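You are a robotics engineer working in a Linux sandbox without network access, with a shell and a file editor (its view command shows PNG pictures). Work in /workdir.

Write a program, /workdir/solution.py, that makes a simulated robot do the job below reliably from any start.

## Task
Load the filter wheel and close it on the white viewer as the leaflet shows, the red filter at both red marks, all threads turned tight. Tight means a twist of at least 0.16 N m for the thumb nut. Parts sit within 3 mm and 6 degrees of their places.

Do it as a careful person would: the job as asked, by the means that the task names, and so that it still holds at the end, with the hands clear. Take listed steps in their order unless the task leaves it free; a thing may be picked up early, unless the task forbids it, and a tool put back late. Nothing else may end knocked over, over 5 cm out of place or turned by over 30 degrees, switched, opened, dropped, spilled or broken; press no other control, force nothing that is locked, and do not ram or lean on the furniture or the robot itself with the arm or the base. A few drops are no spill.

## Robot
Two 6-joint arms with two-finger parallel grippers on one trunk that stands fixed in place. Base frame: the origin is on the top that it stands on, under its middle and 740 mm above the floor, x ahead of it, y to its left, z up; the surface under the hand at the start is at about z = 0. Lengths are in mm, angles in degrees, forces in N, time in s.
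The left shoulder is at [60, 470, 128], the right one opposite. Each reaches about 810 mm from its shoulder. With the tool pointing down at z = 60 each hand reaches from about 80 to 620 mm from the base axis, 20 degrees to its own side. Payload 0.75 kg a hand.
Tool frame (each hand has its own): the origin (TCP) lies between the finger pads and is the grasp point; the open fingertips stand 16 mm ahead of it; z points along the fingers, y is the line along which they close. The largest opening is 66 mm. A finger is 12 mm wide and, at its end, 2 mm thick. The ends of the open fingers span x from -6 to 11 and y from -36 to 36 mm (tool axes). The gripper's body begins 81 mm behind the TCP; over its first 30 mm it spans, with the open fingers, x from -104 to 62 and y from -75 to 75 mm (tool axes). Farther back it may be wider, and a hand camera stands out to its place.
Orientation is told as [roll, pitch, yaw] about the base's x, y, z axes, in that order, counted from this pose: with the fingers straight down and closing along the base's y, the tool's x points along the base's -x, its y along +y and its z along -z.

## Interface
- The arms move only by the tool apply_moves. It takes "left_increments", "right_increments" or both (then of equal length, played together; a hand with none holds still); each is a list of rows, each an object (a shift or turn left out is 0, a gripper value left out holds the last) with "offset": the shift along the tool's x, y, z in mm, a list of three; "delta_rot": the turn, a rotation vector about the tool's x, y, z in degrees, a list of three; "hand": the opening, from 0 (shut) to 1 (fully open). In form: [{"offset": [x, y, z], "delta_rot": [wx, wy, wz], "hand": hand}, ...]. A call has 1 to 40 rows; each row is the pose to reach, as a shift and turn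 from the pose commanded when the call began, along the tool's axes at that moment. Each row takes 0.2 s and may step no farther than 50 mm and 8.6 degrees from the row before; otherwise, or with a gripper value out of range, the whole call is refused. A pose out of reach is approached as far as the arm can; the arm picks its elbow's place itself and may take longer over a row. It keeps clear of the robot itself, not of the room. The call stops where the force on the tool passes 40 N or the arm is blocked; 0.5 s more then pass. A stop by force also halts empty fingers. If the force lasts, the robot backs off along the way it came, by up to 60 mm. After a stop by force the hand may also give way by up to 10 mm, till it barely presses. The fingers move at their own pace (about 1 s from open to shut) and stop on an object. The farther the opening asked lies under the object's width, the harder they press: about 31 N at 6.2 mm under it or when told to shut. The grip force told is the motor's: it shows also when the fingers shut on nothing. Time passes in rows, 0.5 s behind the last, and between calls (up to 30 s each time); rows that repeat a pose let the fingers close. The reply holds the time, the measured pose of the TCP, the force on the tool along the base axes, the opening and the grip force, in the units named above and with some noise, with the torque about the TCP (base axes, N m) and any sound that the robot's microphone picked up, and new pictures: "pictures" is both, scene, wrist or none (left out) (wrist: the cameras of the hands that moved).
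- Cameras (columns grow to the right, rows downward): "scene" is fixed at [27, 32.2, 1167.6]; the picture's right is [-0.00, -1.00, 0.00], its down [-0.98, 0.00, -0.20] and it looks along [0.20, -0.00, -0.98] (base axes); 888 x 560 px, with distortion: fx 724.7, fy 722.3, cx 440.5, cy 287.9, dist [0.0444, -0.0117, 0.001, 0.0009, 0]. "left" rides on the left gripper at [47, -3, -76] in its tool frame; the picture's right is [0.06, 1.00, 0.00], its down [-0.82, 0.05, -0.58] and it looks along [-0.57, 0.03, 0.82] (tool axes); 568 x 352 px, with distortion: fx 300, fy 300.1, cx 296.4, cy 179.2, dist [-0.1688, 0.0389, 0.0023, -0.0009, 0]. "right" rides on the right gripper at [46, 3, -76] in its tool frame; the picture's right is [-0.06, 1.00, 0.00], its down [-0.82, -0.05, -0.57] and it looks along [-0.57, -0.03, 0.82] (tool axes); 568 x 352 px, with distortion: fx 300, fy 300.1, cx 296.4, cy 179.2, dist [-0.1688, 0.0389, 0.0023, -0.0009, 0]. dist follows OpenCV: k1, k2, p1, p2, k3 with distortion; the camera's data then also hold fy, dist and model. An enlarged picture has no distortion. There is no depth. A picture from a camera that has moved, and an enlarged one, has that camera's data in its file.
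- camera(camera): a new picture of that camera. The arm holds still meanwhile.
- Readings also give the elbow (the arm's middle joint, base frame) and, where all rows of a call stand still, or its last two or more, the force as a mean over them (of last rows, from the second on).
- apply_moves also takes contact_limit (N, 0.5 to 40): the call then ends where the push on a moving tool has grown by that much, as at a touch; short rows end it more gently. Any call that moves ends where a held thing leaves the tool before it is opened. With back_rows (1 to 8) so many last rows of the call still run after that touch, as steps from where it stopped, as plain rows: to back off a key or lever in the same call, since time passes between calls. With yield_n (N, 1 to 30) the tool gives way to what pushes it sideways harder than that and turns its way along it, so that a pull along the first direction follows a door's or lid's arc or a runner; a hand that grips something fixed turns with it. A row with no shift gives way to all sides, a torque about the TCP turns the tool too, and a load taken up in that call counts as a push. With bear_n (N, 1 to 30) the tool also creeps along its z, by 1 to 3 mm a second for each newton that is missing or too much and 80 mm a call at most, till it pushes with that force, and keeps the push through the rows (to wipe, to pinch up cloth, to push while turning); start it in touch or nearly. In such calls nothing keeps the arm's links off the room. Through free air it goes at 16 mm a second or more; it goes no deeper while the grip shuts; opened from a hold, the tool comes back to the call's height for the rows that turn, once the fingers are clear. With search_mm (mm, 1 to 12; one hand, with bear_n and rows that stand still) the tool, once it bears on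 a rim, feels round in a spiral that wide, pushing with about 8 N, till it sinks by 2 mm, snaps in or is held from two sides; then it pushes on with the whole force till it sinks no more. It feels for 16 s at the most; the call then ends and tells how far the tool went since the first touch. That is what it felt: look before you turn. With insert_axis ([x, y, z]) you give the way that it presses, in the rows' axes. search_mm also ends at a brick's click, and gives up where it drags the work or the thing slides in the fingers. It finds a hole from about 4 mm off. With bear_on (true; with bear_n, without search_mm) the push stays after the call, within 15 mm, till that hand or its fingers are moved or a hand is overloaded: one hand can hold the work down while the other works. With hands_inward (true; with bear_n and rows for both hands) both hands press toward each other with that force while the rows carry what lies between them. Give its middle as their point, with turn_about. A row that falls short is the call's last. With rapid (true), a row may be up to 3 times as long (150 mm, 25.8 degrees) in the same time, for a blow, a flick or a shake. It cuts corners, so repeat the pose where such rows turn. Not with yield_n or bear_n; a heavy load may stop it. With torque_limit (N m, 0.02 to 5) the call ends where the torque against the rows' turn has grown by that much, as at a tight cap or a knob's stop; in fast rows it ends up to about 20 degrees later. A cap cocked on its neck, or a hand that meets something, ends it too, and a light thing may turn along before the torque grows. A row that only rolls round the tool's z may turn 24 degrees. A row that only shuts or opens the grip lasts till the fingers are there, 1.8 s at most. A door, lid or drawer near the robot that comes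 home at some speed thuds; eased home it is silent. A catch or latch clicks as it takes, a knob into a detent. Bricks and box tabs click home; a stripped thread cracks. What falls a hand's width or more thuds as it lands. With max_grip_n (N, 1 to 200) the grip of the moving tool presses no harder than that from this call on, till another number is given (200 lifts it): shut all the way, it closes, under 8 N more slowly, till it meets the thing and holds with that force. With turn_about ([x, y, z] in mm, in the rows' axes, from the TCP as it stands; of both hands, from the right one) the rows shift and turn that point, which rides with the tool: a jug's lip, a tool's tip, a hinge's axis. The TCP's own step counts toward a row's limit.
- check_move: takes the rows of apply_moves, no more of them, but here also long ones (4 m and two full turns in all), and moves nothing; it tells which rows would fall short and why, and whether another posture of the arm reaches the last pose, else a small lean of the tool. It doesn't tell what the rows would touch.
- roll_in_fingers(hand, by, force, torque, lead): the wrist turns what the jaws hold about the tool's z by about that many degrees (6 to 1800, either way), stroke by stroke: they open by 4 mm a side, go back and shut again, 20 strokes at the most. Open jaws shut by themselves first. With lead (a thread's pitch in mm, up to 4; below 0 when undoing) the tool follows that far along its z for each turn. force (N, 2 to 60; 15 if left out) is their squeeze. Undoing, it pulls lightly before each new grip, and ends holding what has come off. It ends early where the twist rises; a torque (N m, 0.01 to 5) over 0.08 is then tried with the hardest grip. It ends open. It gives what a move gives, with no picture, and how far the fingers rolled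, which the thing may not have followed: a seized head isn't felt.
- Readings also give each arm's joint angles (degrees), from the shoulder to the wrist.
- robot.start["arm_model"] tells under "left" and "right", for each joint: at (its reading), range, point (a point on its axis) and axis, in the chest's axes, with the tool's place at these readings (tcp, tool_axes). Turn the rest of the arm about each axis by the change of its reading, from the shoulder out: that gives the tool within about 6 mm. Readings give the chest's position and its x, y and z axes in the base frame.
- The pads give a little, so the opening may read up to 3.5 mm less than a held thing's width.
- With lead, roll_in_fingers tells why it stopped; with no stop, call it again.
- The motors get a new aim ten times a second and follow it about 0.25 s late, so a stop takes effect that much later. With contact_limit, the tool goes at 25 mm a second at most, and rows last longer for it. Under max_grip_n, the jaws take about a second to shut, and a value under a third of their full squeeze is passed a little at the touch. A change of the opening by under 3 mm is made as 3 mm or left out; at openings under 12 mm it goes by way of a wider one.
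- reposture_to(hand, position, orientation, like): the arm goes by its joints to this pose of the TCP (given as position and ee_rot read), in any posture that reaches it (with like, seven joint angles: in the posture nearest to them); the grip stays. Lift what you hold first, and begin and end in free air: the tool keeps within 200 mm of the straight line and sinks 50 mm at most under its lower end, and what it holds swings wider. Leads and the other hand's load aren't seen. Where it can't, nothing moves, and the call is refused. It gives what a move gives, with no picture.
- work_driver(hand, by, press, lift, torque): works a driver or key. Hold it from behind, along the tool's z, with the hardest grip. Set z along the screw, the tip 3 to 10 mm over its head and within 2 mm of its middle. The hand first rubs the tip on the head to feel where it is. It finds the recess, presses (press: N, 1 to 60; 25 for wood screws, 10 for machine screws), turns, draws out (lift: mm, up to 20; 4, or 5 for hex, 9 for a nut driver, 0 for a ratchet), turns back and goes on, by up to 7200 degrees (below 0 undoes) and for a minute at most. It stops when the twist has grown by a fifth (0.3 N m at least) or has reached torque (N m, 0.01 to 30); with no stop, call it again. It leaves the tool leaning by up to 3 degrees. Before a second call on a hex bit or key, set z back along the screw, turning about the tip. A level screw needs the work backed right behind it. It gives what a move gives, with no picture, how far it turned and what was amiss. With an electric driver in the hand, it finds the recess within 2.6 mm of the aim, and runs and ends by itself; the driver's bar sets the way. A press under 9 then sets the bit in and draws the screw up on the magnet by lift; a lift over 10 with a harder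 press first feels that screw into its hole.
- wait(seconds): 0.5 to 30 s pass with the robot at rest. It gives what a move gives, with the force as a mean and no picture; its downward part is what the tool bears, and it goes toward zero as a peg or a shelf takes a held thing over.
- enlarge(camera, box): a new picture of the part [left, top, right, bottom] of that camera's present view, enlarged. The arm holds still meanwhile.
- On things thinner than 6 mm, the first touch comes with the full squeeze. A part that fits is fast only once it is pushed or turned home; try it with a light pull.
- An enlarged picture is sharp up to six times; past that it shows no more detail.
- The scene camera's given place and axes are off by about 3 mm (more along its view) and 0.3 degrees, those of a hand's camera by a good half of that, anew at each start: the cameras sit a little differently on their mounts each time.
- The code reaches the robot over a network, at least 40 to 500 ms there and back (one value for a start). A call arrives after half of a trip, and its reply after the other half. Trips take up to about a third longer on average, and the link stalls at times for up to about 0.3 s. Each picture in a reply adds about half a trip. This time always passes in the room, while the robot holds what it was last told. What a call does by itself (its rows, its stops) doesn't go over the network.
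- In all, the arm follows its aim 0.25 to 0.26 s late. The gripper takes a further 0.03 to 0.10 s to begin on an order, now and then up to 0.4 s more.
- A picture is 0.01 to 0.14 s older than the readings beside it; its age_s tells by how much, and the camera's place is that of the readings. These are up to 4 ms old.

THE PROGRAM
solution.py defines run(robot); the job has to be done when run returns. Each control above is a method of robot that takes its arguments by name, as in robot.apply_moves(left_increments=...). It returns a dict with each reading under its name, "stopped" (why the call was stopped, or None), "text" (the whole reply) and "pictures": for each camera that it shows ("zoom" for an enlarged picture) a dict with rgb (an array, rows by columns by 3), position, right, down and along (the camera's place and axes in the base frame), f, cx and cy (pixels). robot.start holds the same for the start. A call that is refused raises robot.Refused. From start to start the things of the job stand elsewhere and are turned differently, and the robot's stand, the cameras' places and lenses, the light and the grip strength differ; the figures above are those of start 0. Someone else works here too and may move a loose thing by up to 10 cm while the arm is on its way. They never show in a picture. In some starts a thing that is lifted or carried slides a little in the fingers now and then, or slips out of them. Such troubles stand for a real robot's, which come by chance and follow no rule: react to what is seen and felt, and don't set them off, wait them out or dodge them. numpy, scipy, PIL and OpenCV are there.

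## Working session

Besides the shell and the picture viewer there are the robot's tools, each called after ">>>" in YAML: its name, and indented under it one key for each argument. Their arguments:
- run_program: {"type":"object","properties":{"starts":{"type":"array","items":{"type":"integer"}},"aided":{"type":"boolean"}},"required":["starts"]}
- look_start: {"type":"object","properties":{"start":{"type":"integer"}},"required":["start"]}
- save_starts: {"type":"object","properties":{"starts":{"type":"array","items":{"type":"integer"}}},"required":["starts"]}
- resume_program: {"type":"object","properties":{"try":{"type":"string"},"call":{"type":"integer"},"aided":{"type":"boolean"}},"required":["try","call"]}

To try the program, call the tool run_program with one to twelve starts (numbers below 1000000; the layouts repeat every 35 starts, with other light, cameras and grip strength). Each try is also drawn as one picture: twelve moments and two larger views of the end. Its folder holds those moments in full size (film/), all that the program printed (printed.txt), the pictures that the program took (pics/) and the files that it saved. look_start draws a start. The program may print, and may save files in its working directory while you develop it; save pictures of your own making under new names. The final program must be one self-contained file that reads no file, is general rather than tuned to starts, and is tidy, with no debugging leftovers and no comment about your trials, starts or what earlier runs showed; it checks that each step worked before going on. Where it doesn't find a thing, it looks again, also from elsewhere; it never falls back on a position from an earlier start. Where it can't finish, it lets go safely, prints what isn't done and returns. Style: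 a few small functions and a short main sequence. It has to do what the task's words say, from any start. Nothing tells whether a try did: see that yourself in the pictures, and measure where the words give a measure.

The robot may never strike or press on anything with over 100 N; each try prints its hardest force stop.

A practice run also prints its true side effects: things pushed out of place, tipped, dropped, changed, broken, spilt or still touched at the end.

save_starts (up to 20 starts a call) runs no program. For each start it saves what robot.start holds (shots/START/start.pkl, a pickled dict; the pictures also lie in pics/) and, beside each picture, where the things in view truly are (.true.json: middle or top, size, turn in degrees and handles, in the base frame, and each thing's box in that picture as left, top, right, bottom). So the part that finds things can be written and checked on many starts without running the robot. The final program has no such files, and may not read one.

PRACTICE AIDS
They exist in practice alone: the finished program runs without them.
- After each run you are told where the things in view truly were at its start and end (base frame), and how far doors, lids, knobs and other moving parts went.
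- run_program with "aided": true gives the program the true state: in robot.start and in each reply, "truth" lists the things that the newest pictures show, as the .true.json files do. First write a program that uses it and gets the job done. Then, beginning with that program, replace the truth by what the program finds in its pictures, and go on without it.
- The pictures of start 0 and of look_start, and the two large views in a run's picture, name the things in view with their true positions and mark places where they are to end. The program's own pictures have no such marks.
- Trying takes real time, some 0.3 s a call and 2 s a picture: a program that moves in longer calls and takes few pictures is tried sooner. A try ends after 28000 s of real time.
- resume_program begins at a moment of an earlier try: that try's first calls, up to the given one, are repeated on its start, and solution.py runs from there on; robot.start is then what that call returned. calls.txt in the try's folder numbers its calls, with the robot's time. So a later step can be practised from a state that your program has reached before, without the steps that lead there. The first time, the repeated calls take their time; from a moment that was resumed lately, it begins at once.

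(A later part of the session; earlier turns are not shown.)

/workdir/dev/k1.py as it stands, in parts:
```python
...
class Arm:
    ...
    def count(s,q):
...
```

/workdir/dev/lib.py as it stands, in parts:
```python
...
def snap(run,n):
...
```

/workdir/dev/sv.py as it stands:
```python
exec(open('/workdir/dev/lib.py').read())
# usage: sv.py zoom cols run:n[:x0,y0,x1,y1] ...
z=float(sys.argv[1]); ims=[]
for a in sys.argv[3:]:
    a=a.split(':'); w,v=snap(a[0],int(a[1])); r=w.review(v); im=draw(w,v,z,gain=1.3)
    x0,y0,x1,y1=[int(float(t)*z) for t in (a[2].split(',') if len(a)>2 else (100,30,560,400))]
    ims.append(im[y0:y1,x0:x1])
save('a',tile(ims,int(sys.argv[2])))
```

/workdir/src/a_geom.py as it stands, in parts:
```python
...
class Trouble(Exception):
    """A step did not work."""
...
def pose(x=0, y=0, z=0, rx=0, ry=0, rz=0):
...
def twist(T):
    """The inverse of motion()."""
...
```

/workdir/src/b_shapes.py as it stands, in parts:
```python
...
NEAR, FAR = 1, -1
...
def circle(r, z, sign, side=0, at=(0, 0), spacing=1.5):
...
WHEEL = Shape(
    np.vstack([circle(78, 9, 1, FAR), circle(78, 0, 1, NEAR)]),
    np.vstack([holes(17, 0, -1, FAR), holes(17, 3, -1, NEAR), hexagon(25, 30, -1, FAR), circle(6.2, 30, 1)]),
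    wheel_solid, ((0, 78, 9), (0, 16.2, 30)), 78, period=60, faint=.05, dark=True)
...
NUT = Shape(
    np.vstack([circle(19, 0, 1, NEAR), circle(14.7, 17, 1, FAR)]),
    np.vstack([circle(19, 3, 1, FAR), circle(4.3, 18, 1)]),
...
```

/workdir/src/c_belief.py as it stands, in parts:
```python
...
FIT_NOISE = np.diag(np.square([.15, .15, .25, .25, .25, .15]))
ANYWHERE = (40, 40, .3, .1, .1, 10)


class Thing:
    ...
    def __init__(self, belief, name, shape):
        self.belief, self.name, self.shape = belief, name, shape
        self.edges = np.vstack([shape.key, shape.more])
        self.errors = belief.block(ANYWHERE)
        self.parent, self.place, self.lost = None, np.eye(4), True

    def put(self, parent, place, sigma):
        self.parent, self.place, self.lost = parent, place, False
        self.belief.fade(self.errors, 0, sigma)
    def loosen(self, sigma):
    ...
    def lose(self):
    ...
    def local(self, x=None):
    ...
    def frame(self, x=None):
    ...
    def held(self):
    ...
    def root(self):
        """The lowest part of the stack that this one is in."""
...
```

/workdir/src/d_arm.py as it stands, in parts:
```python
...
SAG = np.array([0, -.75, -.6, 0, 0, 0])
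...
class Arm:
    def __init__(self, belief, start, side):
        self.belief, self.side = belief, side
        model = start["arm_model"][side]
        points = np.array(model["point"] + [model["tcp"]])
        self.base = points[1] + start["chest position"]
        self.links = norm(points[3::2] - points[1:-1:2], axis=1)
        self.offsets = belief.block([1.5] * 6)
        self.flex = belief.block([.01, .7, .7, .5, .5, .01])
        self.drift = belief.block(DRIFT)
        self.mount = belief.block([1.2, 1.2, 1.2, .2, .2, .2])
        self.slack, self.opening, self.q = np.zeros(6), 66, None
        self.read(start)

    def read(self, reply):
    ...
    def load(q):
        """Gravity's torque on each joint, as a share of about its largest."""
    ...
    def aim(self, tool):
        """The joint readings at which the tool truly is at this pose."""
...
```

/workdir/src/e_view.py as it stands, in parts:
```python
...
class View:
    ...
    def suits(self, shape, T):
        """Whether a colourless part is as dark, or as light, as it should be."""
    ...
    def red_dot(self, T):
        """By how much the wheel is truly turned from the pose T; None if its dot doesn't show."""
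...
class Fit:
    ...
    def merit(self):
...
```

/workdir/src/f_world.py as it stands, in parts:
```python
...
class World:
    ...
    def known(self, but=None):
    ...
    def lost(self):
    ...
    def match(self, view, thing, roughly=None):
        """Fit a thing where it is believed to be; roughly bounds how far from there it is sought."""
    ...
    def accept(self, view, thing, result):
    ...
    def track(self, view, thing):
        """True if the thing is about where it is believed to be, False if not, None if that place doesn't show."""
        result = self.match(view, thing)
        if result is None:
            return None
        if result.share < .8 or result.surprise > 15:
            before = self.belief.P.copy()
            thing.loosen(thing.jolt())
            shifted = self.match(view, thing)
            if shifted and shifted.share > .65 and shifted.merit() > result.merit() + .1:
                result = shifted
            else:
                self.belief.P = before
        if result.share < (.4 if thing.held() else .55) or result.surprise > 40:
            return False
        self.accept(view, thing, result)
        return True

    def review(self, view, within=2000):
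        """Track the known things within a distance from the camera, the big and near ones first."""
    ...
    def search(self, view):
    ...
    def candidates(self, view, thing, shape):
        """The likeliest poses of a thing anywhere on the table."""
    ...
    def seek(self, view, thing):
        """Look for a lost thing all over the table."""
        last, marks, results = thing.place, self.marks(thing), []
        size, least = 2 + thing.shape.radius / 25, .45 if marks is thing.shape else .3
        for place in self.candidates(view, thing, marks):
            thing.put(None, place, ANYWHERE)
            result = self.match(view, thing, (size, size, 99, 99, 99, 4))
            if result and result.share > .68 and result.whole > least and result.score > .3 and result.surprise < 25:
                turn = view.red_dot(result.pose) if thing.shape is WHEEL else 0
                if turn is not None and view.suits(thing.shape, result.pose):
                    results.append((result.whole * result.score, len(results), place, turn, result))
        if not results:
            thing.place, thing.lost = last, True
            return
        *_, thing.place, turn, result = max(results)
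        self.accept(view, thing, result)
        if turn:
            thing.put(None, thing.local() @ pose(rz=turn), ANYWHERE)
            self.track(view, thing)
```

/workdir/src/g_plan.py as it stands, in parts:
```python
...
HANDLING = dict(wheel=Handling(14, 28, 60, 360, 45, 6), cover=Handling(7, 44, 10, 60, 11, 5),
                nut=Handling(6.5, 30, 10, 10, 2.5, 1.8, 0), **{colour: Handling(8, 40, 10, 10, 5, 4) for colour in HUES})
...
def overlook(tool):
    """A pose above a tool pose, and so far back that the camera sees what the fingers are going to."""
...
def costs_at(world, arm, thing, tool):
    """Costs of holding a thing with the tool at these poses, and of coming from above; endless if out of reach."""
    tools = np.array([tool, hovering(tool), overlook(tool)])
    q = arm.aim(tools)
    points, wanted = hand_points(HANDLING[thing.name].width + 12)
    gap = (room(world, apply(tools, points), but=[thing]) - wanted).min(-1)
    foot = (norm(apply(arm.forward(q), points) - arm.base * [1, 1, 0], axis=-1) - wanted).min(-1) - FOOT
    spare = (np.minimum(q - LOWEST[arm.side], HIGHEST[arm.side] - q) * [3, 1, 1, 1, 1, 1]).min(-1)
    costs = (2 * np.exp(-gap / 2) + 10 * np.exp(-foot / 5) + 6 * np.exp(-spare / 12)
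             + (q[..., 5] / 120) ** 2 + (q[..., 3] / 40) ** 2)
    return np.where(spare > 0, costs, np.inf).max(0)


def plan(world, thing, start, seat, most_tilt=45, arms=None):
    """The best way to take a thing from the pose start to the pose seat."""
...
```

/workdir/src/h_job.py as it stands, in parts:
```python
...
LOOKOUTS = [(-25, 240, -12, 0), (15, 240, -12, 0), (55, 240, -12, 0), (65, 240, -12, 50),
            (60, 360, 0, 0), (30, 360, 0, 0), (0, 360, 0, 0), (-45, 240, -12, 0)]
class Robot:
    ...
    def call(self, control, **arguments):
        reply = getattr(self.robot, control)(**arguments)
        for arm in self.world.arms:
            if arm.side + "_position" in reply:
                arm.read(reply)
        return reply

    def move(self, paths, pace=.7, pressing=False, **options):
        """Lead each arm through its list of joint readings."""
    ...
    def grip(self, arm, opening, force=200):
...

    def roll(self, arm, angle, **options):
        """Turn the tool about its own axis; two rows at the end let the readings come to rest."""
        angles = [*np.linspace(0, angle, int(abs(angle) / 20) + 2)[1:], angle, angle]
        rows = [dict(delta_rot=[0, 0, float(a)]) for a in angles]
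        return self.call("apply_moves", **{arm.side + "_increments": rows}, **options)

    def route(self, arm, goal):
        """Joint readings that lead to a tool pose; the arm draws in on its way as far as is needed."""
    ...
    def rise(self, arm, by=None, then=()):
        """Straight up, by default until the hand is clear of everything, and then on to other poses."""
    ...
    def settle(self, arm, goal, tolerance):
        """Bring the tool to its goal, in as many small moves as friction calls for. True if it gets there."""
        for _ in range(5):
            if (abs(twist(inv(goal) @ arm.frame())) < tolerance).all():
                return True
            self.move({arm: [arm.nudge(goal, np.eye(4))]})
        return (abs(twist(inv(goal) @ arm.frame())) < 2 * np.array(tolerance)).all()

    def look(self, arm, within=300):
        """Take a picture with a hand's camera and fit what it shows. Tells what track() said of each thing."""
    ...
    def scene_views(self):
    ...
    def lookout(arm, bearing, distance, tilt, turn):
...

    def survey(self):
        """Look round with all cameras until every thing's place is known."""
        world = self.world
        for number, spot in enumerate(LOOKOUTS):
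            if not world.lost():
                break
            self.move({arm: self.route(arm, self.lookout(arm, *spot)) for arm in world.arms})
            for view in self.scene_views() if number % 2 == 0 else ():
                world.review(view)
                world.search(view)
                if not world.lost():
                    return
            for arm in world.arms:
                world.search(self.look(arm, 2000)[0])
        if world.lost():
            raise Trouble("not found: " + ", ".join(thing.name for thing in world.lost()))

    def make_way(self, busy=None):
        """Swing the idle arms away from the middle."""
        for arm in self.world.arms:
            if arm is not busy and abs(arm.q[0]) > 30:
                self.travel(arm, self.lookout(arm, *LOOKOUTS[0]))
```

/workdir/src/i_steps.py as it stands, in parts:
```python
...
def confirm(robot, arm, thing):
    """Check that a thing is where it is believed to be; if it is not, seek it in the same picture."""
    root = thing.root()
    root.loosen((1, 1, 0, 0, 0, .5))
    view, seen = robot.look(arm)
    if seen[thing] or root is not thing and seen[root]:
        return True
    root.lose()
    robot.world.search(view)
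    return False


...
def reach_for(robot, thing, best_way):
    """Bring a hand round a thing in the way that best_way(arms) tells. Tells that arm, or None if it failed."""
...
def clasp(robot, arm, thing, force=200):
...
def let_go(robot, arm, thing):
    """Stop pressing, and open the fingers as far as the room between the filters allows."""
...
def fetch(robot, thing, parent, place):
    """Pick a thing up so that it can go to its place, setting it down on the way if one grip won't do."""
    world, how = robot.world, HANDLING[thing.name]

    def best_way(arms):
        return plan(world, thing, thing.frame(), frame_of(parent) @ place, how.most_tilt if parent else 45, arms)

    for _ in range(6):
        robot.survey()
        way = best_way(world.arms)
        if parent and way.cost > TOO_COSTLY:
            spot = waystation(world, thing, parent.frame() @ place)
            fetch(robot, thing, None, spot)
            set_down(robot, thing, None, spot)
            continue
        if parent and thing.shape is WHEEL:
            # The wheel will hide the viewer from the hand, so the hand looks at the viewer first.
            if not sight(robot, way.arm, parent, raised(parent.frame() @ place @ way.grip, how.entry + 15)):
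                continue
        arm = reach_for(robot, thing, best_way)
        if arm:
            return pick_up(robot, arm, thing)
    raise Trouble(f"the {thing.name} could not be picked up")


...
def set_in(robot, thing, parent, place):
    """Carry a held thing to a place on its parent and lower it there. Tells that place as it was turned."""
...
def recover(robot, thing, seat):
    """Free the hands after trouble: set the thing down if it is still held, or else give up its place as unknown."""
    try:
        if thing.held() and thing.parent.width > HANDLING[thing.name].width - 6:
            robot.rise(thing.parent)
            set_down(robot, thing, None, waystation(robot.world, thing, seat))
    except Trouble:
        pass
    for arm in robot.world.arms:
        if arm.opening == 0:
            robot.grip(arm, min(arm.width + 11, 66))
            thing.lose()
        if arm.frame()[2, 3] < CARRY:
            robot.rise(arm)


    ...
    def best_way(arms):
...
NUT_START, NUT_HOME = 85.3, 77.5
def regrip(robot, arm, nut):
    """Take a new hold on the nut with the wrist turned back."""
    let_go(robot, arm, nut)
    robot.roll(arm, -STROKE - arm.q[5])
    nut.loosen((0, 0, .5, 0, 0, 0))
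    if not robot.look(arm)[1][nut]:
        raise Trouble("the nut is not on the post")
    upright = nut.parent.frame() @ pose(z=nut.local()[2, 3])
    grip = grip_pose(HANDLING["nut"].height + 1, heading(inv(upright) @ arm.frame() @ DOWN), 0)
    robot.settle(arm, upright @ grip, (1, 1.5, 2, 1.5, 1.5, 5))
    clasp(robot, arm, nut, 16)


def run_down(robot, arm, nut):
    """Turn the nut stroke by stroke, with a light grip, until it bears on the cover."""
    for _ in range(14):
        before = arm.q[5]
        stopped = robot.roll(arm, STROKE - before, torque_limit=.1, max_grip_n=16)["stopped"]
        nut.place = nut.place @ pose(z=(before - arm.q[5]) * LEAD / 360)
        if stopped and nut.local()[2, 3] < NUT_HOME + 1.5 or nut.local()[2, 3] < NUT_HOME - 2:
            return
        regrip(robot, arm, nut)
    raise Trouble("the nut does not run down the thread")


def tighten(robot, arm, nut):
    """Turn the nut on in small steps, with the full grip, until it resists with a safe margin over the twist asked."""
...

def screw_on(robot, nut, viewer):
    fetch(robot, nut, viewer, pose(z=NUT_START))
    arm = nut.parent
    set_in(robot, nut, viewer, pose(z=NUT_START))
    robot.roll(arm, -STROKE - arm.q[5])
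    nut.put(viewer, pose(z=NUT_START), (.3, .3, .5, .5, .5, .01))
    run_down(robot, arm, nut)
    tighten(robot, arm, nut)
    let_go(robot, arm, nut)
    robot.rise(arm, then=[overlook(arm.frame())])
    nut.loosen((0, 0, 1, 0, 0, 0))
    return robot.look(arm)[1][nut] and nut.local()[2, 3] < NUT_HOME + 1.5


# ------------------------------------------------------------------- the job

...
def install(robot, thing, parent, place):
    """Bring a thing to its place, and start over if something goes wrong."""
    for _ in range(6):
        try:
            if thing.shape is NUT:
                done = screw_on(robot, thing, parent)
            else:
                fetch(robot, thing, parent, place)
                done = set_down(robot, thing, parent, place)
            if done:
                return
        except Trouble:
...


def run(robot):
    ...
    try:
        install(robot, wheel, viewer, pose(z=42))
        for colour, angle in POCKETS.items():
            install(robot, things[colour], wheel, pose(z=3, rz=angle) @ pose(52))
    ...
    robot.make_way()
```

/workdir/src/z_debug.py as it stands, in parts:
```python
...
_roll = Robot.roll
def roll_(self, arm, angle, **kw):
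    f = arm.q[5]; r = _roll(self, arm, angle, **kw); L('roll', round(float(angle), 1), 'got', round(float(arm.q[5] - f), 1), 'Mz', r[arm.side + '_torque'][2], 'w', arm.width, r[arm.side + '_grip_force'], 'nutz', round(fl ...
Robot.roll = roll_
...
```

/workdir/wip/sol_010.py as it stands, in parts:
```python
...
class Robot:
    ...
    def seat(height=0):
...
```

```bash
cd /workdir && python3 - <<'E'
import re
def sub(f,a,b,n=1):
    s=open(f).read(); assert s.count(a)>=1,(f,a); 
    if n==1: assert s.count(a)==1,(f,a,s.count(a))
    open(f,'w').write(s.replace(a,b))
sub('src/b_shapes.py','circle(14.7, 17, 1, FAR)','circle(14.3, 17, 1, FAR)')
sub('src/f_world.py','result.merit() + .1:','result.merit() + .15:')
# balked poses
sub('src/d_arm.py','''        self.slack, self.opening, self.q = np.zeros(6), 66, None
''','''        self.slack, self.opening, self.q = np.zeros(6), 66, None
        self.balked = []     # joint readings that it failed to reach
''')
sub('src/g_plan.py','''             + (q[..., 5] / 120) ** 2 + (q[..., 3] / 40) ** 2)
''','''             + (q[..., 5] / 120) ** 2 + (q[..., 3] / 40) ** 2)
    for balked in arm.balked:
        costs += 15 * np.exp(-(((q - balked) / [10, 10, 15, 25, 15, 30]) ** 2).sum(-1))
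''')
sub('src/h_job.py','''        return (abs(twist(inv(goal) @ arm.frame())) < 2 * np.array(tolerance)).all()
''','''        if (abs(twist(inv(goal) @ arm.frame())) < 2 * np.array(tolerance)).all():
            return True
        arm.balked.append(arm.aim(goal))
        return False
''')
sub('src/h_job.py','''                arm.read(reply)
''','''                arm.read(reply)
            if arm.side + "_increments" in arguments and reply["stopped"]:
                arm.slack = -SAG * arm.load(arm.q)
''')
sub('src/h_job.py','''    def roll(self, arm, angle, **options):''','''    def roll(self, arm, angle, step=20, **options):''')
sub('src/h_job.py','int(abs(angle) / 20)','int(abs(angle) / step)')
s=open('src/h_job.py').read()
a=s.index('    def survey(self):'); b=s.index('    def make_way(')
s=s[:a]+'''    def looks_round(self):
        """Views from all cameras, with the hands at one lookout after the other."""
        for number, spot in enumerate(LOOKOUTS):
            self.move({arm: self.route(arm, self.lookout(arm, *spot)) for arm in self.world.arms})
            for view in self.scene_views() if number % 2 == 0 else ():
                self.world.review(view)
                yield view
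            for arm in self.world.arms:
                yield self.look(arm, 2000)[0]

    def survey(self, *things):
        """Look round until the places of these things are known. True if they are."""
        views = self.looks_round()
        while any(thing and thing.root().lost for thing in things):
            view = next(views, None)
            if view is None:
                return False
            self.world.search(view)
        return True

    def find(self, *things):
        if not self.survey(*things):
            raise Trouble("not found: " + ", ".join(thing.name for thing in self.world.lost()))

'''+s[b:]
open('src/h_job.py','w').write(s)
sub('src/i_steps.py','''        robot.survey()
        way = best_way(world.arms)''','''        robot.find(thing, parent)
        way = best_way(world.arms)''')
sub('src/i_steps.py','''        robot.survey()
        cost, turn''','''        robot.find(parent)
        cost, turn''')
sub('src/i_steps.py','''        robot.survey()
        error =''','''        robot.find(disc)
        error =''')
sub('src/i_steps.py','''    if seen[thing] or root is not thing and seen[root]:
        return True
    root.lose()
''','''    if seen[thing] or thing.shape is WHEEL and seen[root]:
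        return True
    (thing if seen[root] else root).lose()
''')
# seats as places to seek
sub('src/c_belief.py','''        self.parent, self.place, self.lost = None, np.eye(4), True

''','''        self.parent, self.place, self.lost = None, np.eye(4), True
        self.seats = []      # parents and places on them where it may be found, too

''')
s=open('src/f_world.py').read()
a=s.index('        for place in self.candidates(view, thing, marks):'); b=s.index('        self.accept(view, thing, result)\n        if turn:')
s=s[:a]+'''        seats = [seat for seat in thing.seats if not seat[0].root().lost]
        for parent, place in [(None, place) for place in self.candidates(view, thing, marks)] + seats:
            thing.put(parent, place, ASKEW if parent else ANYWHERE)
            result = self.match(view, thing, (size, size, 99, 99, 99, 4))
            if result and result.share > .68 and result.whole > least and result.score > .3 and result.surprise < 25:
                turn = view.red_dot(result.pose) if thing.shape is WHEEL else 0
                if turn is not None and view.suits(thing.shape, result.pose):
                    results.append((result.whole * result.score, len(results), parent, place, turn, result))
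        if not results:
            thing.parent, thing.place, thing.lost = None, last, True
            return
        *_, parent, place, turn, result = max(results)
        thing.put(parent, place, ASKEW if parent else ANYWHERE)
'''+s[b:]
s=s.replace('thing.put(None, thing.local() @ pose(rz=turn), ANYWHERE)','thing.put(parent, thing.local() @ pose(rz=turn), ASKEW if parent else ANYWHERE)')
open('src/f_world.py','w').write(s)
sub('src/c_belief.py','''ANYWHERE = (40, 40, .3, .1, .1, 10)
''','''ANYWHERE = (40, 40, .3, .1, .1, 10)      # of a thing on the table
ASKEW = (2, 2, 3, 4, 4, 5)               # of a thing in or on its seat
''')
s=open('src/i_steps.py').read()
a=s.index('def screw_on('); b=s.index('# ------------------------------------------------------------------- the job')
s=s[:a]+'''def screw_on(robot, nut, viewer, place):
    """Set the nut on the post, unless it is there, and turn it tight. True if it is then seen to be down."""
    robot.find(nut, viewer)
    if nut.parent is viewer:
        arm = reach_for(robot, nut, lambda arms: plan(robot.world, nut, nut.frame(), nut.frame(), 0, arms))
        if not arm:
            return False
        clasp(robot, arm, nut, 16)
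    else:
        fetch(robot, nut, viewer, place)
        arm = nut.parent
        set_in(robot, nut, viewer, place)
        nut.put(viewer, place, (.3, .3, .5, .5, .5, .01))
    run_down(robot, arm, nut)
    tighten(robot, arm, nut)
    let_go(robot, arm, nut)
    robot.rise(arm, then=[overlook(arm.frame())])
    nut.loosen((0, 0, 1, 0, 0, 0))
    return robot.look(arm)[1][nut] and nut.local()[2, 3] < NUT_HOME + 1.5


'''+s[b:]
s=s.replace('done = screw_on(robot, thing, parent)','done = screw_on(robot, thing, parent, place)')
s=s.replace('''    """Bring a thing to its place, and start over if something goes wrong."""
''','''    """Bring a thing to its place, and start over if something goes wrong."""
    thing.seats = [(parent, place)]
''')
s=s.replace('''STROKE - before, torque_limit=.1, max_grip_n=16)["stopped"]
''','''STROKE - before, 12, torque_limit=.1, max_grip_n=16)["stopped"]
        if arm.width < HANDLING["nut"].width - 6:
            raise Trouble("the nut slipped out of the fingers")
''')
s=s.replace('''    robot.settle(arm, upright @ grip, (1, 1.5, 2, 1.5, 1.5, 5))
''','''    if not robot.settle(arm, upright @ grip, (1, 1.5, 2, 1.5, 1.5, 5)):
        raise Trouble("the fingers do not get round the nut")
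''')
s=s.replace('''    try:
        install(robot, wheel''','''    robot.survey(*things.values())
    try:
        install(robot, wheel''')
s=s.replace('''            robot.grip(arm, min(arm.width + 11, 66))
            thing.lose()
''','''            robot.grip(arm, min(max(arm.width, HANDLING[thing.name].width) + 11, 66))
            if thing.held():
                thing.lose()
''')
open('src/i_steps.py','w').write(s)
sub('src/z_debug.py',"def roll_(self, arm, angle, **kw):\n    f = arm.q[5]; r = _roll(self, arm, angle, **kw)","def roll_(self, arm, angle, *a, **kw):\n    f = arm.q[5]; r = _roll(self, arm, angle, *a, **kw)")
E
./build.sh
```

```text
1365 solution.py
```

>>> run_program:
  starts: [36,40,41,42,43,44,45,46]

```text
start 36: the program ran to its end; ended at 730 s after 529 calls; force stops 0; side effects: none; picture: runs/020_start36/film.png
truly, at the start (base frame, mm): filter viewer middle [377.0, -48.0, 44.0], turned 121.0 degrees; filter wheel middle [356.0, 240.0, 15.0], turned -110.0 degrees; red filter middle [226.0, -416.0, 8.0], turned -169.0 degrees; yellow filter middle [120.0, 249.0, 8.0], turned -6.0 degrees; blue filter middle [399.0, 461.0, 8.0], turned 18.0 degrees; orange filter middle [380.0, -481.0, 8.0], turned 12.0 degrees; green filter middle [57.0, -80.0, 8.0], turned -169.0 degrees; purple filter middle [172.0, -287.0, 8.0], turned 2.0 degrees; wheel cover middle [383.0, -324.0, 8.0], turned -85.0 degrees; thumb nut middle [224.0, -213.0, 9.0], turned 164.0 degrees; leaflet middle [614.0, -50.0, 133.0], turned -90.0 degrees
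truly, at the end (base frame, mm): filter viewer middle [377.0, -48.0, 44.0], turned 121.0 degrees; filter wheel middle [377.0, -48.0, 57.0], turned 120.0 degrees; red filter middle [423.0, -22.0, 53.0], turned -11.0 degrees; yellow filter middle [378.0, 4.0, 53.0], turned 2.0 degrees; blue filter middle [332.0, -22.0, 53.0], turned -41.0 degrees; orange filter middle [332.0, -74.0, 53.0], turned 79.0 degrees; green filter middle [377.0, -100.0, 53.0], turned 75.0 degrees; purple filter middle [422.0, -74.0, 53.0], turned 42.0 degrees; wheel cover middle [377.0, -48.0, 68.0], turned -62.0 degrees; thumb nut middle [377.0, -48.0, 86.0], turned 166.0 degrees

start 40: the program ran to its end; ended at 708 s after 518 calls; force stops 0; side effects: none; picture: runs/020_start40/film.png
truly, at the start (base frame, mm): filter viewer middle [276.0, -7.0, 44.0], turned -7.0 degrees; filter wheel middle [241.0, 248.0, 15.0], turned 124.0 degrees; red filter middle [108.0, -338.0, 8.0], turned -107.0 degrees; yellow filter middle [209.0, 429.0, 8.0], turned 156.0 degrees; blue filter middle [475.0, 307.0, 8.0], turned -99.0 degrees; orange filter middle [343.0, -448.0, 8.0], turned -42.0 degrees; green filter middle [120.0, -173.0, 8.0], turned 112.0 degrees; wheel cover middle [313.0, -249.0, 8.0], turned -153.0 degrees; thumb nut middle [405.0, 244.0, 9.0], turned -2.0 degrees; leaflet middle [564.0, 0.0, 133.0], turned -90.0 degrees
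truly, at the end (base frame, mm): filter viewer middle [275.0, -6.0, 44.0], turned -7.0 degrees; filter wheel middle [276.0, -6.0, 57.0], turned -7.0 degrees; red filter middle [269.0, -57.0, 53.0], turned 12.0 degrees; yellow filter middle [317.0, -37.0, 53.0], turned -48.0 degrees; blue filter middle [324.0, 14.0, 53.0], turned -139.0 degrees; orange filter middle [282.0, 46.0, 53.0], turned 35.0 degrees; green filter middle [234.0, 26.0, 53.0], turned 107.0 degrees; purple filter middle [227.0, -25.0, 53.0], turned -137.0 degrees; wheel cover middle [276.0, -6.0, 68.0], turned -127.0 degrees; thumb nut middle [275.0, -6.0, 86.0], turned -20.0 degrees

start 41: the program ran to its end; ended at 612 s after 362 calls; force stops 0; side effects: none; picture: runs/020_start41/film.png
truly, at the start (base frame, mm): filter viewer middle [345.0, -47.0, 44.0], turned -78.0 degrees; filter wheel middle [297.0, 240.0, 15.0], turned -169.0 degrees; red filter middle [172.0, -337.0, 8.0], turned 153.0 degrees; yellow filter middle [398.0, 463.0, 8.0], turned 127.0 degrees; blue filter middle [484.0, 368.0, 8.0], turned 15.0 degrees; orange filter middle [264.0, -352.0, 8.0], turned 99.0 degrees; green filter middle [140.0, -125.0, 8.0], turned -111.0 degrees; purple filter middle [191.0, -231.0, 8.0], turned -103.0 degrees; wheel cover middle [435.0, -279.0, 8.0], turned 18.0 degrees; thumb nut middle [235.0, 106.0, 9.0], turned 84.0 degrees; leaflet middle [589.0, 90.0, 133.0], turned -92.0 degrees
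truly, at the end (base frame, mm): filter viewer middle [345.0, -47.0, 44.0], turned -78.0 degrees; filter wheel middle [345.0, -47.0, 57.0], turned -79.0 degrees; red filter middle [293.0, -57.0, 53.0], turned 132.0 degrees; yellow filter middle [328.0, -95.0, 53.0], turned 61.0 degrees; blue filter middle [379.0, -86.0, 53.0], turned -28.0 degrees; orange filter middle [396.0, -37.0, 53.0], turned 72.0 degrees; green filter middle [362.0, 2.0, 53.0], turned 159.0 degrees; purple filter middle [311.0, -7.0, 53.0], turned -84.0 degrees; wheel cover middle [345.0, -46.0, 68.0], turned 40.0 degrees; thumb nut middle [345.0, -47.0, 86.0], turned 54.0 degrees

start 42: the program ran to its end; ended at 888 s after 640 calls; force stops 0; side effects: none; picture: runs/020_start42/film.png
truly, at the start (base frame, mm): filter viewer middle [367.0, 44.0, 44.0], turned -89.0 degrees; filter wheel middle [335.0, 231.0, 15.0], turned -90.0 degrees; red filter middle [189.0, -381.0, 8.0], turned 44.0 degrees; yellow filter middle [225.0, 392.0, 8.0], turned -159.0 degrees; blue filter middle [335.0, 408.0, 8.0], turned 124.0 degrees; orange filter middle [266.0, -389.0, 8.0], turned 46.0 degrees; green filter middle [186.0, 8.0, 8.0], turned -8.0 degrees; purple filter middle [173.0, -273.0, 8.0], turned -138.0 degrees; wheel cover middle [362.0, -202.0, 8.0], turned -115.0 degrees; thumb nut middle [468.0, 187.0, 9.0], turned -60.0 degrees; leaflet middle [610.0, 59.0, 133.0], turned -90.0 degrees
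truly, at the end (base frame, mm): filter viewer middle [367.0, 44.0, 44.0], turned -89.0 degrees; filter wheel middle [367.0, 44.0, 57.0], turned -90.0 degrees; red filter middle [315.0, 44.0, 53.0], turned 22.0 degrees; yellow filter middle [341.0, -1.0, 53.0], turned 117.0 degrees; blue filter middle [393.0, -2.0, 53.0], turned 84.0 degrees; orange filter middle [425.0, 299.0, 8.0], turned 1.0 degrees; green filter middle [394.0, 89.0, 53.0], turned 52.0 degrees; purple filter middle [342.0, 89.0, 53.0], turned 140.0 degrees; wheel cover middle [362.0, -202.0, 8.0], turned -115.0 degrees; thumb nut middle [468.0, 187.0, 9.0], turned -60.0 degrees; aperture ring middle [270.0, -880.0, 9.0], turned -90.0 degrees; large lens cell middle [390.0, -860.0, 10.0], turned -90.0 degrees
truly, parts that move: light switch rocker turns from -7 (shut) to 7 (open) degrees: 7 at the start, 7 to 7 on the way, 7 at the end
Not finished: the orange could not be put in its place

start 43: the program ran to its end; ended at 606 s after 474 calls; force stops 0; side effects: none; picture: runs/020_start43/film.png
truly, at the start (base frame, mm): filter viewer middle [319.0, -42.0, 44.0], turned 81.0 degrees; filter wheel middle [319.0, 205.0, 15.0], turned -76.0 degrees; red filter middle [173.0, -375.0, 8.0], turned 87.0 degrees; yellow filter middle [178.0, 376.0, 8.0], turned -114.0 degrees; blue filter middle [294.0, 415.0, 8.0], turned -2.0 degrees; orange filter middle [366.0, -457.0, 8.0], turned -48.0 degrees; green filter middle [135.0, -199.0, 8.0], turned 105.0 degrees; purple filter middle [166.0, -302.0, 8.0], turned -83.0 degrees; wheel cover middle [365.0, -268.0, 8.0], turned 28.0 degrees; thumb nut middle [155.0, 147.0, 9.0], turned 62.0 degrees; leaflet middle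 [584.0, 66.0, 133.0], turned -91.0 degrees
truly, at the end (base frame, mm): filter viewer middle [319.0, -42.0, 44.0], turned 81.0 degrees; filter wheel middle [319.0, -41.0, 57.0], turned 83.0 degrees; red filter middle [370.0, -48.0, 53.0], turned 161.0 degrees; yellow filter middle [351.0, 0.0, 53.0], turned -60.0 degrees; blue filter middle [299.0, 7.0, 53.0], turned -44.0 degrees; orange filter middle [267.0, -35.0, 53.0], turned -35.0 degrees; green filter middle [287.0, -83.0, 53.0], turned 36.0 degrees; purple filter middle [339.0, -90.0, 53.0], turned -68.0 degrees; wheel cover middle [319.0, -41.0, 68.0], turned 23.0 degrees; thumb nut middle [319.0, -42.0, 86.0], turned -125.0 degrees

start 44: the program ran to its end; ended at 564 s after 364 calls; force stops 0; side effects: none; picture: runs/020_start44/film.png
truly, at the start (base frame, mm): filter viewer middle [252.0, 45.0, 44.0], turned 160.0 degrees; filter wheel middle [222.0, 312.0, 15.0], turned -61.0 degrees; red filter middle [104.0, -273.0, 8.0], turned -2.0 degrees; yellow filter middle [248.0, 472.0, 8.0], turned 1.0 degrees; blue filter middle [472.0, 411.0, 8.0], turned 168.0 degrees; orange filter middle [240.0, -286.0, 8.0], turned -67.0 degrees; green filter middle [332.0, -136.0, 8.0], turned 120.0 degrees; purple filter middle [260.0, -195.0, 8.0], turned -61.0 degrees; wheel cover middle [457.0, -330.0, 8.0], turned 178.0 degrees; thumb nut middle [447.0, 92.0, 9.0], turned -145.0 degrees; leaflet middle [610.0, 34.0, 133.0], turned -90.0 degrees
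truly, at the end (base frame, mm): filter viewer middle [252.0, 45.0, 44.0], turned 160.0 degrees; filter wheel middle [253.0, 45.0, 57.0], turned 161.0 degrees; red filter middle [270.0, 94.0, 53.0], turned -69.0 degrees; yellow filter middle [219.0, 84.0, 53.0], turned -66.0 degrees; blue filter middle [201.0, 36.0, 53.0], turned 45.0 degrees; orange filter middle [235.0, -4.0, 53.0], turned -50.0 degrees; green filter middle [287.0, 5.0, 53.0], turned 146.0 degrees; purple filter middle [304.0, 55.0, 53.0], turned -71.0 degrees; wheel cover middle [253.0, 45.0, 68.0], turned -78.0 degrees; thumb nut middle [252.0, 45.0, 86.0], turned -132.0 degrees; large lens cell middle [390.0, -860.0, 10.0], turned -90.0 degrees; aperture ring middle [270.0, -880.0, 9.0], turned -90.0 degrees

start 45: the program ran to its end; ended at 632 s after 460 calls; force stops 0; side effects: none; picture: runs/020_start45/film.png
truly, at the start (base frame, mm): filter viewer middle [378.0, 31.0, 44.0], turned -178.0 degrees; filter wheel middle [331.0, 243.0, 15.0], turned -17.0 degrees; red filter middle [181.0, -311.0, 8.0], turned -70.0 degrees; yellow filter middle [303.0, 387.0, 8.0], turned 63.0 degrees; blue filter middle [410.0, 463.0, 8.0], turned -100.0 degrees; orange filter middle [230.0, -382.0, 8.0], turned 125.0 degrees; green filter middle [194.0, -100.0, 8.0], turned -56.0 degrees; purple filter middle [250.0, -213.0, 8.0], turned 95.0 degrees; wheel cover middle [409.0, -205.0, 8.0], turned -75.0 degrees; thumb nut middle [137.0, 211.0, 9.0], turned 14.0 degrees; leaflet middle [614.0, 50.0, 133.0], turned -90.0 degrees
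truly, at the end (base frame, mm): filter viewer middle [378.0, 31.0, 44.0], turned -178.0 degrees; filter wheel middle [378.0, 31.0, 57.0], turned -178.0 degrees; red filter middle [376.0, 83.0, 53.0], turned -171.0 degrees; yellow filter middle [332.0, 55.0, 53.0], turned 20.0 degrees; blue filter middle [334.0, 3.0, 53.0], turned 152.0 degrees; orange filter middle [380.0, -21.0, 53.0], turned 162.0 degrees; green filter middle [424.0, 7.0, 53.0], turned -72.0 degrees; purple filter middle [422.0, 59.0, 53.0], turned -97.0 degrees; wheel cover middle [379.0, 31.0, 68.0], turned -57.0 degrees; thumb nut middle [378.0, 31.0, 86.0], turned 47.0 degrees

start 46: the program ran to its end; ended at 1579 s after 716 calls; force stops 0; side effects: none; picture: runs/020_start46/film.png
truly, at the start (base frame, mm): filter viewer middle [307.0, -29.0, 44.0], turned -103.0 degrees; filter wheel middle [386.0, 197.0, 15.0], turned 166.0 degrees; red filter middle [231.0, -461.0, 8.0], turned 61.0 degrees; yellow filter middle [156.0, 204.0, 8.0], turned -85.0 degrees; blue filter middle [180.0, 371.0, 8.0], turned -114.0 degrees; orange filter middle [323.0, -476.0, 8.0], turned 4.0 degrees; green filter middle [316.0, -179.0, 8.0], turned 127.0 degrees; purple filter middle [70.0, -212.0, 8.0], turned -30.0 degrees; wheel cover middle [394.0, -320.0, 8.0], turned -175.0 degrees; thumb nut middle [464.0, -178.0, 9.0], turned 144.0 degrees; leaflet middle [614.0, -50.0, 133.0], turned -90.0 degrees
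truly, at the end (base frame, mm): filter viewer middle [307.0, -29.0, 44.0], turned -103.0 degrees; filter wheel middle [386.0, 197.0, 15.0], turned 166.0 degrees; red filter middle [231.0, -461.0, 8.0], turned 61.0 degrees; yellow filter middle [156.0, 204.0, 8.0], turned -85.0 degrees; blue filter middle [180.0, 371.0, 8.0], turned -114.0 degrees; orange filter middle [323.0, -476.0, 8.0], turned 4.0 degrees; green filter middle [316.0, -179.0, 8.0], turned 127.0 degrees; purple filter middle [70.0, -212.0, 8.0], turned -30.0 degrees; wheel cover middle [394.0, -320.0, 8.0], turned -175.0 degrees; thumb nut middle [464.0, -178.0, 9.0], turned 144.0 degrees
Not finished: the wheel could not be put in its place
```

```bash
cd /workdir; cat > dev/brief.sh <<'E'
#!/bin/bash
# usage: brief.sh runprefix
for d in runs/$1*; do echo "== $d"; awk '/> install/{f=1} f' $d/log.txt | grep -E "found|TROUBLE|STOPPED.*(force|left the|blocked)|recover|False|out of reach|waystation|Traceback|thud|crack" | sed -E 's/ +/ /g' | cut -c1-${2:-70} | head -${3:-14} | paste -sd'|' ; grep wheelyaw $d/log.txt | awk '{print $4}' | paste -sd' '; done
E
chmod +x dev/brief.sh; dev/brief.sh 020
```

```text
== runs/020_start36
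105 c60 < lower False|124 c83 < lower False|134 c95 < lower False|150 c115 < lower False|163 c131 < lower False|165 c132 TROUBLE the wheel does not go into its place|165 c132 > recover wheel|166 c133 > waystation wheel|227 c184 < lower False|413 c330 > waystation green
0.1 -0.2 -0.7 -1.0 1.6 1.6 1.6 0.1 -0.0 -0.0
== runs/020_start40
203 c138 TEXT right hand out of reach, approached as far as the arm ca|204 c139 TEXT right hand out of reach, approached as far as the arm ca|204 c140 TEXT right hand out of reach, approached as far as the arm ca|205 c141 TEXT right hand out of reach, approached as far as the arm ca|206 c142 TEXT right hand out of reach, approached as far as the arm ca|208 c143 < approach False|208 c143 > waystation red|283 c194 > waystation purple|388 c274 < set_down False|456 c329 < lower False|464 c340 < lower False|470 c347 < lower False|554 c431 < lower False
0.1 0.3 0.4 0.2 0.2 -6.7 -6.8 0.4 0.5 0.4
== runs/020_start41
372 c244 > waystation nut
-0.1 -0.4 -0.5 -0.8 -0.8 -1.0 -1.0 -1.0 -1.0 -1.0
== runs/020_start42
222 c150 < lower False|230 c160 < lower False|327 c231 < lower False|351 c258 < lower False|364 c271 < lower False|378 c287 < lower False|400 c311 < lower False|402 c312 TROUBLE the orange does not go into its place|402 c312 > recover orange|403 c313 > waystation orange|448 c340 < approach False|461 c350 < approach False|481 c362 < sight False|560 c414 TROUBLE not found: viewer
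0.1 0.3 0.6 0.8 -2.1 -1.7
== runs/020_start43
160 c110 < lower False|341 c276 > waystation nut|385 c307 < lower False|388 c311 < lower False|399 c328 < lower False|405 c337 < lower False|413 c349 < lower False|414 c350 TROUBLE the nut does not go into its place|414 c350 TROUBLE the nut does not go into its place|414 c350 > recover nut|416 c351 > waystation nut|423 c358 < lower False|429 c368 < lower False|437 c381 < lower False
-0.2 -0.6 -0.8 -0.6 -3.7 -4.0 -3.9 0.8 0.8 0.8
== runs/020_start44

0.1 4.2 4.0 3.9 6.3 6.2 6.1 0.0 -0.0 -0.0
== runs/020_start45
232 c168 < lower False|239 c178 < lower False|244 c184 < lower False|252 c194 < lower False|263 c210 < lower False|265 c211 TROUBLE the purple does not go into its place|265 c211 > recover purple|266 c212 > waystation purple|388 c307 < lower False
0.0 1.1 0.6 0.4 0.4 -6.5 -7.2 -0.1 -0.4 -0.4
== runs/020_start46
74 c28 < sight False|82 c31 v24 found viewer [309. -25.1 0. ] 166|99 c35 < sight False|128 c50 v38 found wheel [390.9 199.3 -0. ] 75|142 c55 < sight False|172 c70 v52 found wheel [390.9 199.1 -0. ] 75|186 c75 < sight False|214 c90 v66 found wheel [390.7 199.1 -0. ] 75|229 c95 < sight False|258 c110 v80 found wheel [390.5 199.3 -0. ] 75|272 c115 < sight False|272 c115 > recover wheel|301 c130 v94 found wheel [390.3 199.5 -0. ] 76|316 c135 < sight False
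```

```bash
cd /workdir && grep -v " mv " runs/020_start46/log.txt | sed -n '1,60p' | cut -c1-210 | awk 'NR<16 || NR>30'
```

```text
6 c2  v1 
6 c2  v1 found leaflet [513.3 -50.9  -0. ] 0
6 c2  v1 found cover [ 392.3 -320.3    0. ] 35
6 c2  v1 found red [ 228.1 -463.3   -0. ] 2
6 c2  v1 found orange [ 321.  -478.1    0. ] 1
6 c2  v1 found green [ 314.6 -177.9   -0. ] -7
6 c2  v1 found purple [  67.2 -214.4   -0. ] -7
6 c3  v2 cov 0.99/3 | pur 0.97/2 | gre 0.96/1 | red 1.00/2 | ora 1.00/1
6 c3  v2 found viewer [305.4 -28.2  -0. ] 167
6 c4  v3 vie 0.92/1 | lea 1.00/1 | cov 1.00/0 | pur 0.96/0 | gre 0.91/0
6 c4  v3 found nut [ 464.5 -178.5   -0. ] 3
6 c5  v4 vie 0.79/1 | vie 0.80/0 | lea 1.00/0
6 c5  v4 found blue [179.5 371.5  -0. ] 8
6 c6  v5 vie 1.00/1 | lea 1.00/1 | cov 1.00/0 | gre 0.96/0 | nut 1.00/0 | red 1.00/0 | ora 0.98/0
6 c7  v6 vie 0.97/1 | lea 1.00/1 | cov 0.99/0 | gre 0.92/0 | nut 1.00/0
63 c25  v21 whe 0.92/38 | whe 0.91/27 | vie 0.76/0 | pur 0.20/0 | pur 0.42/2
63 c25  v21 found yellow [159.1 208.7  -0. ] 2
63 c25  > install wheel viewer
63 c25   > sight left viewer
74 c28    v22 vie 0.37/22 [ 12.    5.1 -14.6  -1.3  -0.7  -0.9] | vie 0.34/13 [ 15.4  -1.8 -10.1  -0.8  -0.6  -1.4] | gre 0.16/25 | gre 0.85/39
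74 c28   < sight False
82 c30   v23 whe 0.67/0 | whe 0.66/0 | lea 1.00/1 | cov 0.98/0 | blu 0.40/0 | blu 0.63/1 | yel 0.00/0 | yel 0.00/0 | pur 0.96/0 | gre 0.25/0 | gre 0.29/1 | nut 0.96/0 | red 1.00/0 | ora 1.00/0
82 c31   v24 cov 0.99/1 | pur 0.97/0 | gre 0.99/47 | gre 1.00/14 | red 1.00/0 | ora 1.00/0
82 c31   v24 found viewer [309.  -25.1   0. ] 166
82 c31   > sight left viewer
92 c33    v25 vie 0.35/4 [ 1.6  1.3 -0.9 -0.3 -0.1 -0.9] | vie 0.68/9 [ 1.7 13.4 -1.4  0.1  0.3 -1.5] | gre 0.68/27 | gre 0.82/6
92 c33   < sight True
92 c33   > sight left wheel
99 c35    v26 whe 0.35/31 [-3.1 11.6 -0.8  0.4 -1.1 -0.8] | whe 0.98/49 [-5.4 16.5 -3.9 -0.9 -2.2 -0.1]
99 c35   < sight False
108 c37   v27 vie 0.63/6 | vie 0.75/4 | lea 1.00/0 | cov 0.98/0 | blu 0.43/0 | blu 0.65/1 | yel 0.00/0 | yel 0.00/0 | pur 0.96/0 | gre 0.38/0 | gre 0.86/1 | nut 0.96/0 | red 1.00/0 | ora 1.00/0
108 c38   v28 vie 0.99/54 | vie 0.99/3 | cov 0.99/1 | pur 0.97/0 | gre 0.99/2 | red 1.00/0 | ora 1.00/0
108 c39   v29 vie 0.87/1 | lea 1.00/1 | cov 1.00/0 | blu 1.00/2 | yel 0.00/0 | yel 0.00/0 | pur 0.98/0 | gre 0.89/0 | nut 1.00/0
108 c40   v30 vie 0.80/0 | vie 0.83/0 | lea 1.00/0 | blu 1.00/0 | yel 0.00/0 | yel 0.00/0
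108 c41   v31 vie 1.00/1 | lea 1.00/1 | cov 0.99/1 | gre 1.00/0 | nut 1.00/0 | red 1.00/0 | ora 1.00/0
108 c42   v32 vie 0.96/1 | lea 1.00/1 | cov 0.99/0 | yel 0.00/0 | yel 0.00/0 | gre 0.92/0 | nut 1.00/0
108 c43   v33 vie 0.89/1 | blu 1.00/0
108 c44   v34 
108 c45   v35 cov 0.88/1 | red 0.86/1 | ora 0.98/0
124 c47   v36 vie 1.00/2 | yel 0.15/0 | yel 0.70/12
124 c48   v37 cov 0.91/1 | vie 0.13/0 | vie 0.92/2 | red 0.90/0 | ora 0.88/0
128 c50   v38 vie 0.22/0 | vie 0.37/1 | lea 0.85/0 | cov 0.54/0 | cov 0.50/0 | blu 0.53/0 | blu 0.48/0 | yel 0.08/0 | yel 0.03/0 | pur 0.96/0 | gre 0.10/0 | nut 0.04/0 | nut 0.05/0 | red 1.00/0 | ora 0.95/0
128 c50   v38 found wheel [390.9 199.3  -0. ] 75
128 c50   > sight left viewer
138 c53    v39 vie 0.71/13 [ 7.7  2.3 -0.5 -0.8  0.5 -0.2] | vie 0.71/13 [ 7.6  2.4 -0.8 -0.9  0.7 -0.2] | gre 0.42/10 | gre 0.77/5
```

```bash
cd /workdir && grep -v " mv " runs/020_start46/log.txt | sed -n '16,30p' | cut -c1-210; grep -n " mv " runs/020_start46/log.txt | head -14 | cut -c1-150; python3 - <<'E'
exec(open('/workdir/dev/lib.py').read())
for n in (9,12,15,22,26,39):
    w,v=snap('020_start46',n); print(n,[ (np.round(w.belief.x[a.offsets],1),np.round(w.belief.x[a.flex],1)) for a in w.arms[:1]], w.belief.x[w.scene])
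E
python3 dev/sv.py 0.7 3 020_start46:22:0,0,650,430 020_start46:25:0,0,650,430 020_start46:26:0,0,650,430
```

```text
6 c8  v7 vie 0.87/0 | blu 1.00/0
6 c9  v8 
6 c10  v9 cov 0.88/8 | red 0.91/1 | ora 0.96/0
40 c12  v10 vie 0.74/1 | vie 0.74/1 | blu 1.00/9
40 c13  v11 cov 0.86/4 | vie 0.00/0 | vie 1.00/2 | red 0.90/1 | ora 0.92/0
45 c15  v12 vie 0.26/0 | vie 0.37/1 | lea 0.75/0 | lea 0.74/0 | cov 0.50/0 | cov 0.50/0 | blu 0.81/0 | pur 0.96/0 | gre 0.19/0 | gre 0.20/0 | nut 0.09/0 | nut 0.22/0 | red 1.00/0 | ora 0.95/0
45 c15  v12 found wheel [383.4 198.   -0. ] 76
45 c16  v13 vie 0.40/23 | vie 0.41/3 | cov 0.48/1 | cov 0.47/1 | pur 0.94/0 | gre 0.17/0 | gre 0.20/0 | red 1.00/0 | ora 1.00/0
45 c17  v14 whe 1.00/2 | vie 0.37/13 | vie 0.38/2 | lea 0.54/0 | lea 0.65/0 | cov 0.44/0 | cov 0.54/0 | blu 0.97/0 | pur 0.89/0 | gre 0.24/0 | gre 0.26/0 | nut 0.11/0 | nut 0.13/1
45 c18  v15 whe 1.00/0 | vie 0.34/3 | vie 0.38/2 | lea 0.86/0 | blu 0.97/0
45 c19  v16 vie 0.42/24 | vie 0.38/2 | lea 0.29/0 | lea 0.43/5 | cov 0.47/1 | cov 0.47/0 | gre 0.21/0 | gre 0.20/0 | nut 0.06/0 | nut 0.16/1 | red 1.00/0 | ora 1.00/0
45 c20  v17 whe 1.00/0 | vie 0.33/16 | vie 0.42/2 | lea 0.67/0 | lea 0.69/0 | cov 0.48/0 | cov 0.47/1 | gre 0.22/0 | gre 0.24/0 | nut 0.09/0 | nut 0.16/1
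45 c21  v18 whe 1.00/0 | vie 0.47/3 | vie 0.50/0 | blu 0.96/0
45 c22  v19 whe 0.80/26 | whe 0.78/21 | vie 0.34/19 | vie 0.33/4 | lea 0.36/2 | lea 1.00/4 | cov 0.45/0 | cov 0.39/0 | blu 0.50/0 | blu 1.00/1 | gre 0.09/0 | nut 0.04/0 | nut 0.22/2
45 c23  v20 cov 0.93/3 | vie 0.79/3 | vie 0.95/6 | lea 0.38/0 | lea 1.00/1 | whe 1.00/11 | pur 0.85/2 | gre 0.66/0 | gre 0.66/0 | ora 0.79/1 | ora 0.76/0 | nut 1.00/0
1:6 c1  mv l [89.0, -56.8, 68.61, -0.1, -0.22, 63.76] miss [-0.56, 0.15, -0.36, -0.06, -0.09, -0.27] F [4.7, 1.9, 3.4]
2:6 c1  mv r [-43.79, -11.51, 9.15, 0.16, 13.57, -18.56] miss [0.07, -0.27, 0.25, -0.07, -0.07, 0.13] F [3.4, -1.6, 1.7]
21:40 c11  mv l [-39.44, -0.15, 0.36, 0.06, 0.09, 0.27] miss [0.51, -0.45, 0.42, 0.12, 0.34, 0.55] F [4.3, -1.1, 2.7]
22:40 c11  mv r [41.2, 0.3, 0.64, -3.39, -2.18, 0.56] miss [-0.33, 0.54, 0.03, 0.1, -0.25, -0.01] F [2.2, -0.2, 3.1]
25:45 c14  mv l [-38.49, -2.09, -2.01, 2.81, 1.62, 0.63] miss [0.48, 0.23, -0.51, -0.03, -0.17, 0.19] F [1.1, -1.0, -3.1]
26:45 c14  mv r [40.58, -0.68, -0.06, -0.1, 0.28, 0.47] miss [0.65, -0.47, -0.71, -0.1, 0.3, 0.45] F [2.6, 3.9, 2.2]
37:63 c24  mv l [-13.98, 0.69, 2.15, 7.15, -2.4, 47.74] miss [-0.13, 0.42, -0.0, -0.35, 0.0, -0.52] F [0.7, -1.0, 1.8]
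38:63 c24  mv r [16.48, -1.22, 2.27, -9.01, -3.26, -46.26] miss [-0.15, -0.22, 0.5, 0.48, -0.15, -0.23] F [0.8, 5.5, 2.7]
43:70 c26    mv r [-96.85, 2.66, -2.77, 8.34, 3.46, 45.78] miss [0.37, 0.15, -0.19, -0.36, -0.04, 0.15] F [-3.9, 1.8, -5.1]
44:74 c27    mv l [3.44, 54.7, -44.82, -0.55, -24.91, -100.79] miss [0.01, -0.32, 0.32, -0.01, -0.44, 0.32] F [-3.1, 7.7, -1.9]
47:82 c29   mv l [90.06, -51.11, 40.51, -7.41, 29.18, 51.96] miss [0.2, -0.57, -0.14, 0.17, 0.51, -0.01] F [4.8, 2.9, 2.4]
48:82 c29   mv r [-0.46, -0.42, 0.66, 0.42, -0.26, -0.65] miss [0.01, -0.44, 0.12, 0.01, -0.05, -0.2] F [3.8, -0.9, 2.7]
53:92 c32    mv l [-92.14, 52.14, -39.29, 7.8, -30.53, -53.73] miss [-0.02, 0.08, -0.51, -0.25, 0.23, 0.02] F [-3.1, 6.1, -0.4]
57:99 c34    mv l [34.94, -11.74, 21.15, -14.65, 3.79, 187.02] miss [0.08, 0.45, 0.14, 0.27, -0.02, 0.07] F [6.6, -4.3, 0.0]
9 [(array([-0., -0., -0., -0., -0., -0.]), array([-0., -0., -0., -0., -0., -0.]))] [-0.55  1.12 -0.62 -0.12 -0.06  0.14]
12 [(array([-2. ,  2.4,  1.3, -2.9, -1.9, -1.1]), array([-0. ,  0.3,  0.3,  0. ,  0. , -0. ]))] [-3.24  2.08 -0.58 -0.12 -0.06  0.14]
15 [(array([-2. ,  2.4,  1.3, -2.9, -1.9, -1.1]), array([0. , 0.3, 0.3, 0. , 0. , 0. ]))] [-3.18  2.14 -0.14 -0.11 -0.04  0.14]
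22 [(array([-3.5, -1.2,  2.1, -1.3, -2.5, -1.7]), array([-0. ,  0.2,  0.8,  0.2, -0.1, -0. ]))] [ 5.05  5.82  0.07 -0.09 -0.07 -0.32]
26 [(array([-0.9, -2.1,  3.2, -2. , -3.1,  0.7]), array([ 0. , -0.6,  1. , -0.2,  0.4,  0. ]))] [ 9.56  8.46 -0.33 -0.14 -0.05 -0.53]
39 [(array([-0.7, -2.5,  3.6, -2. , -3.4,  0.9]), array([ 0. , -0.4,  1.1, -0.3,  0.6,  0. ]))] [ 9.93  8.52 -0.44 -0.13 -0.07 -0.56]
```

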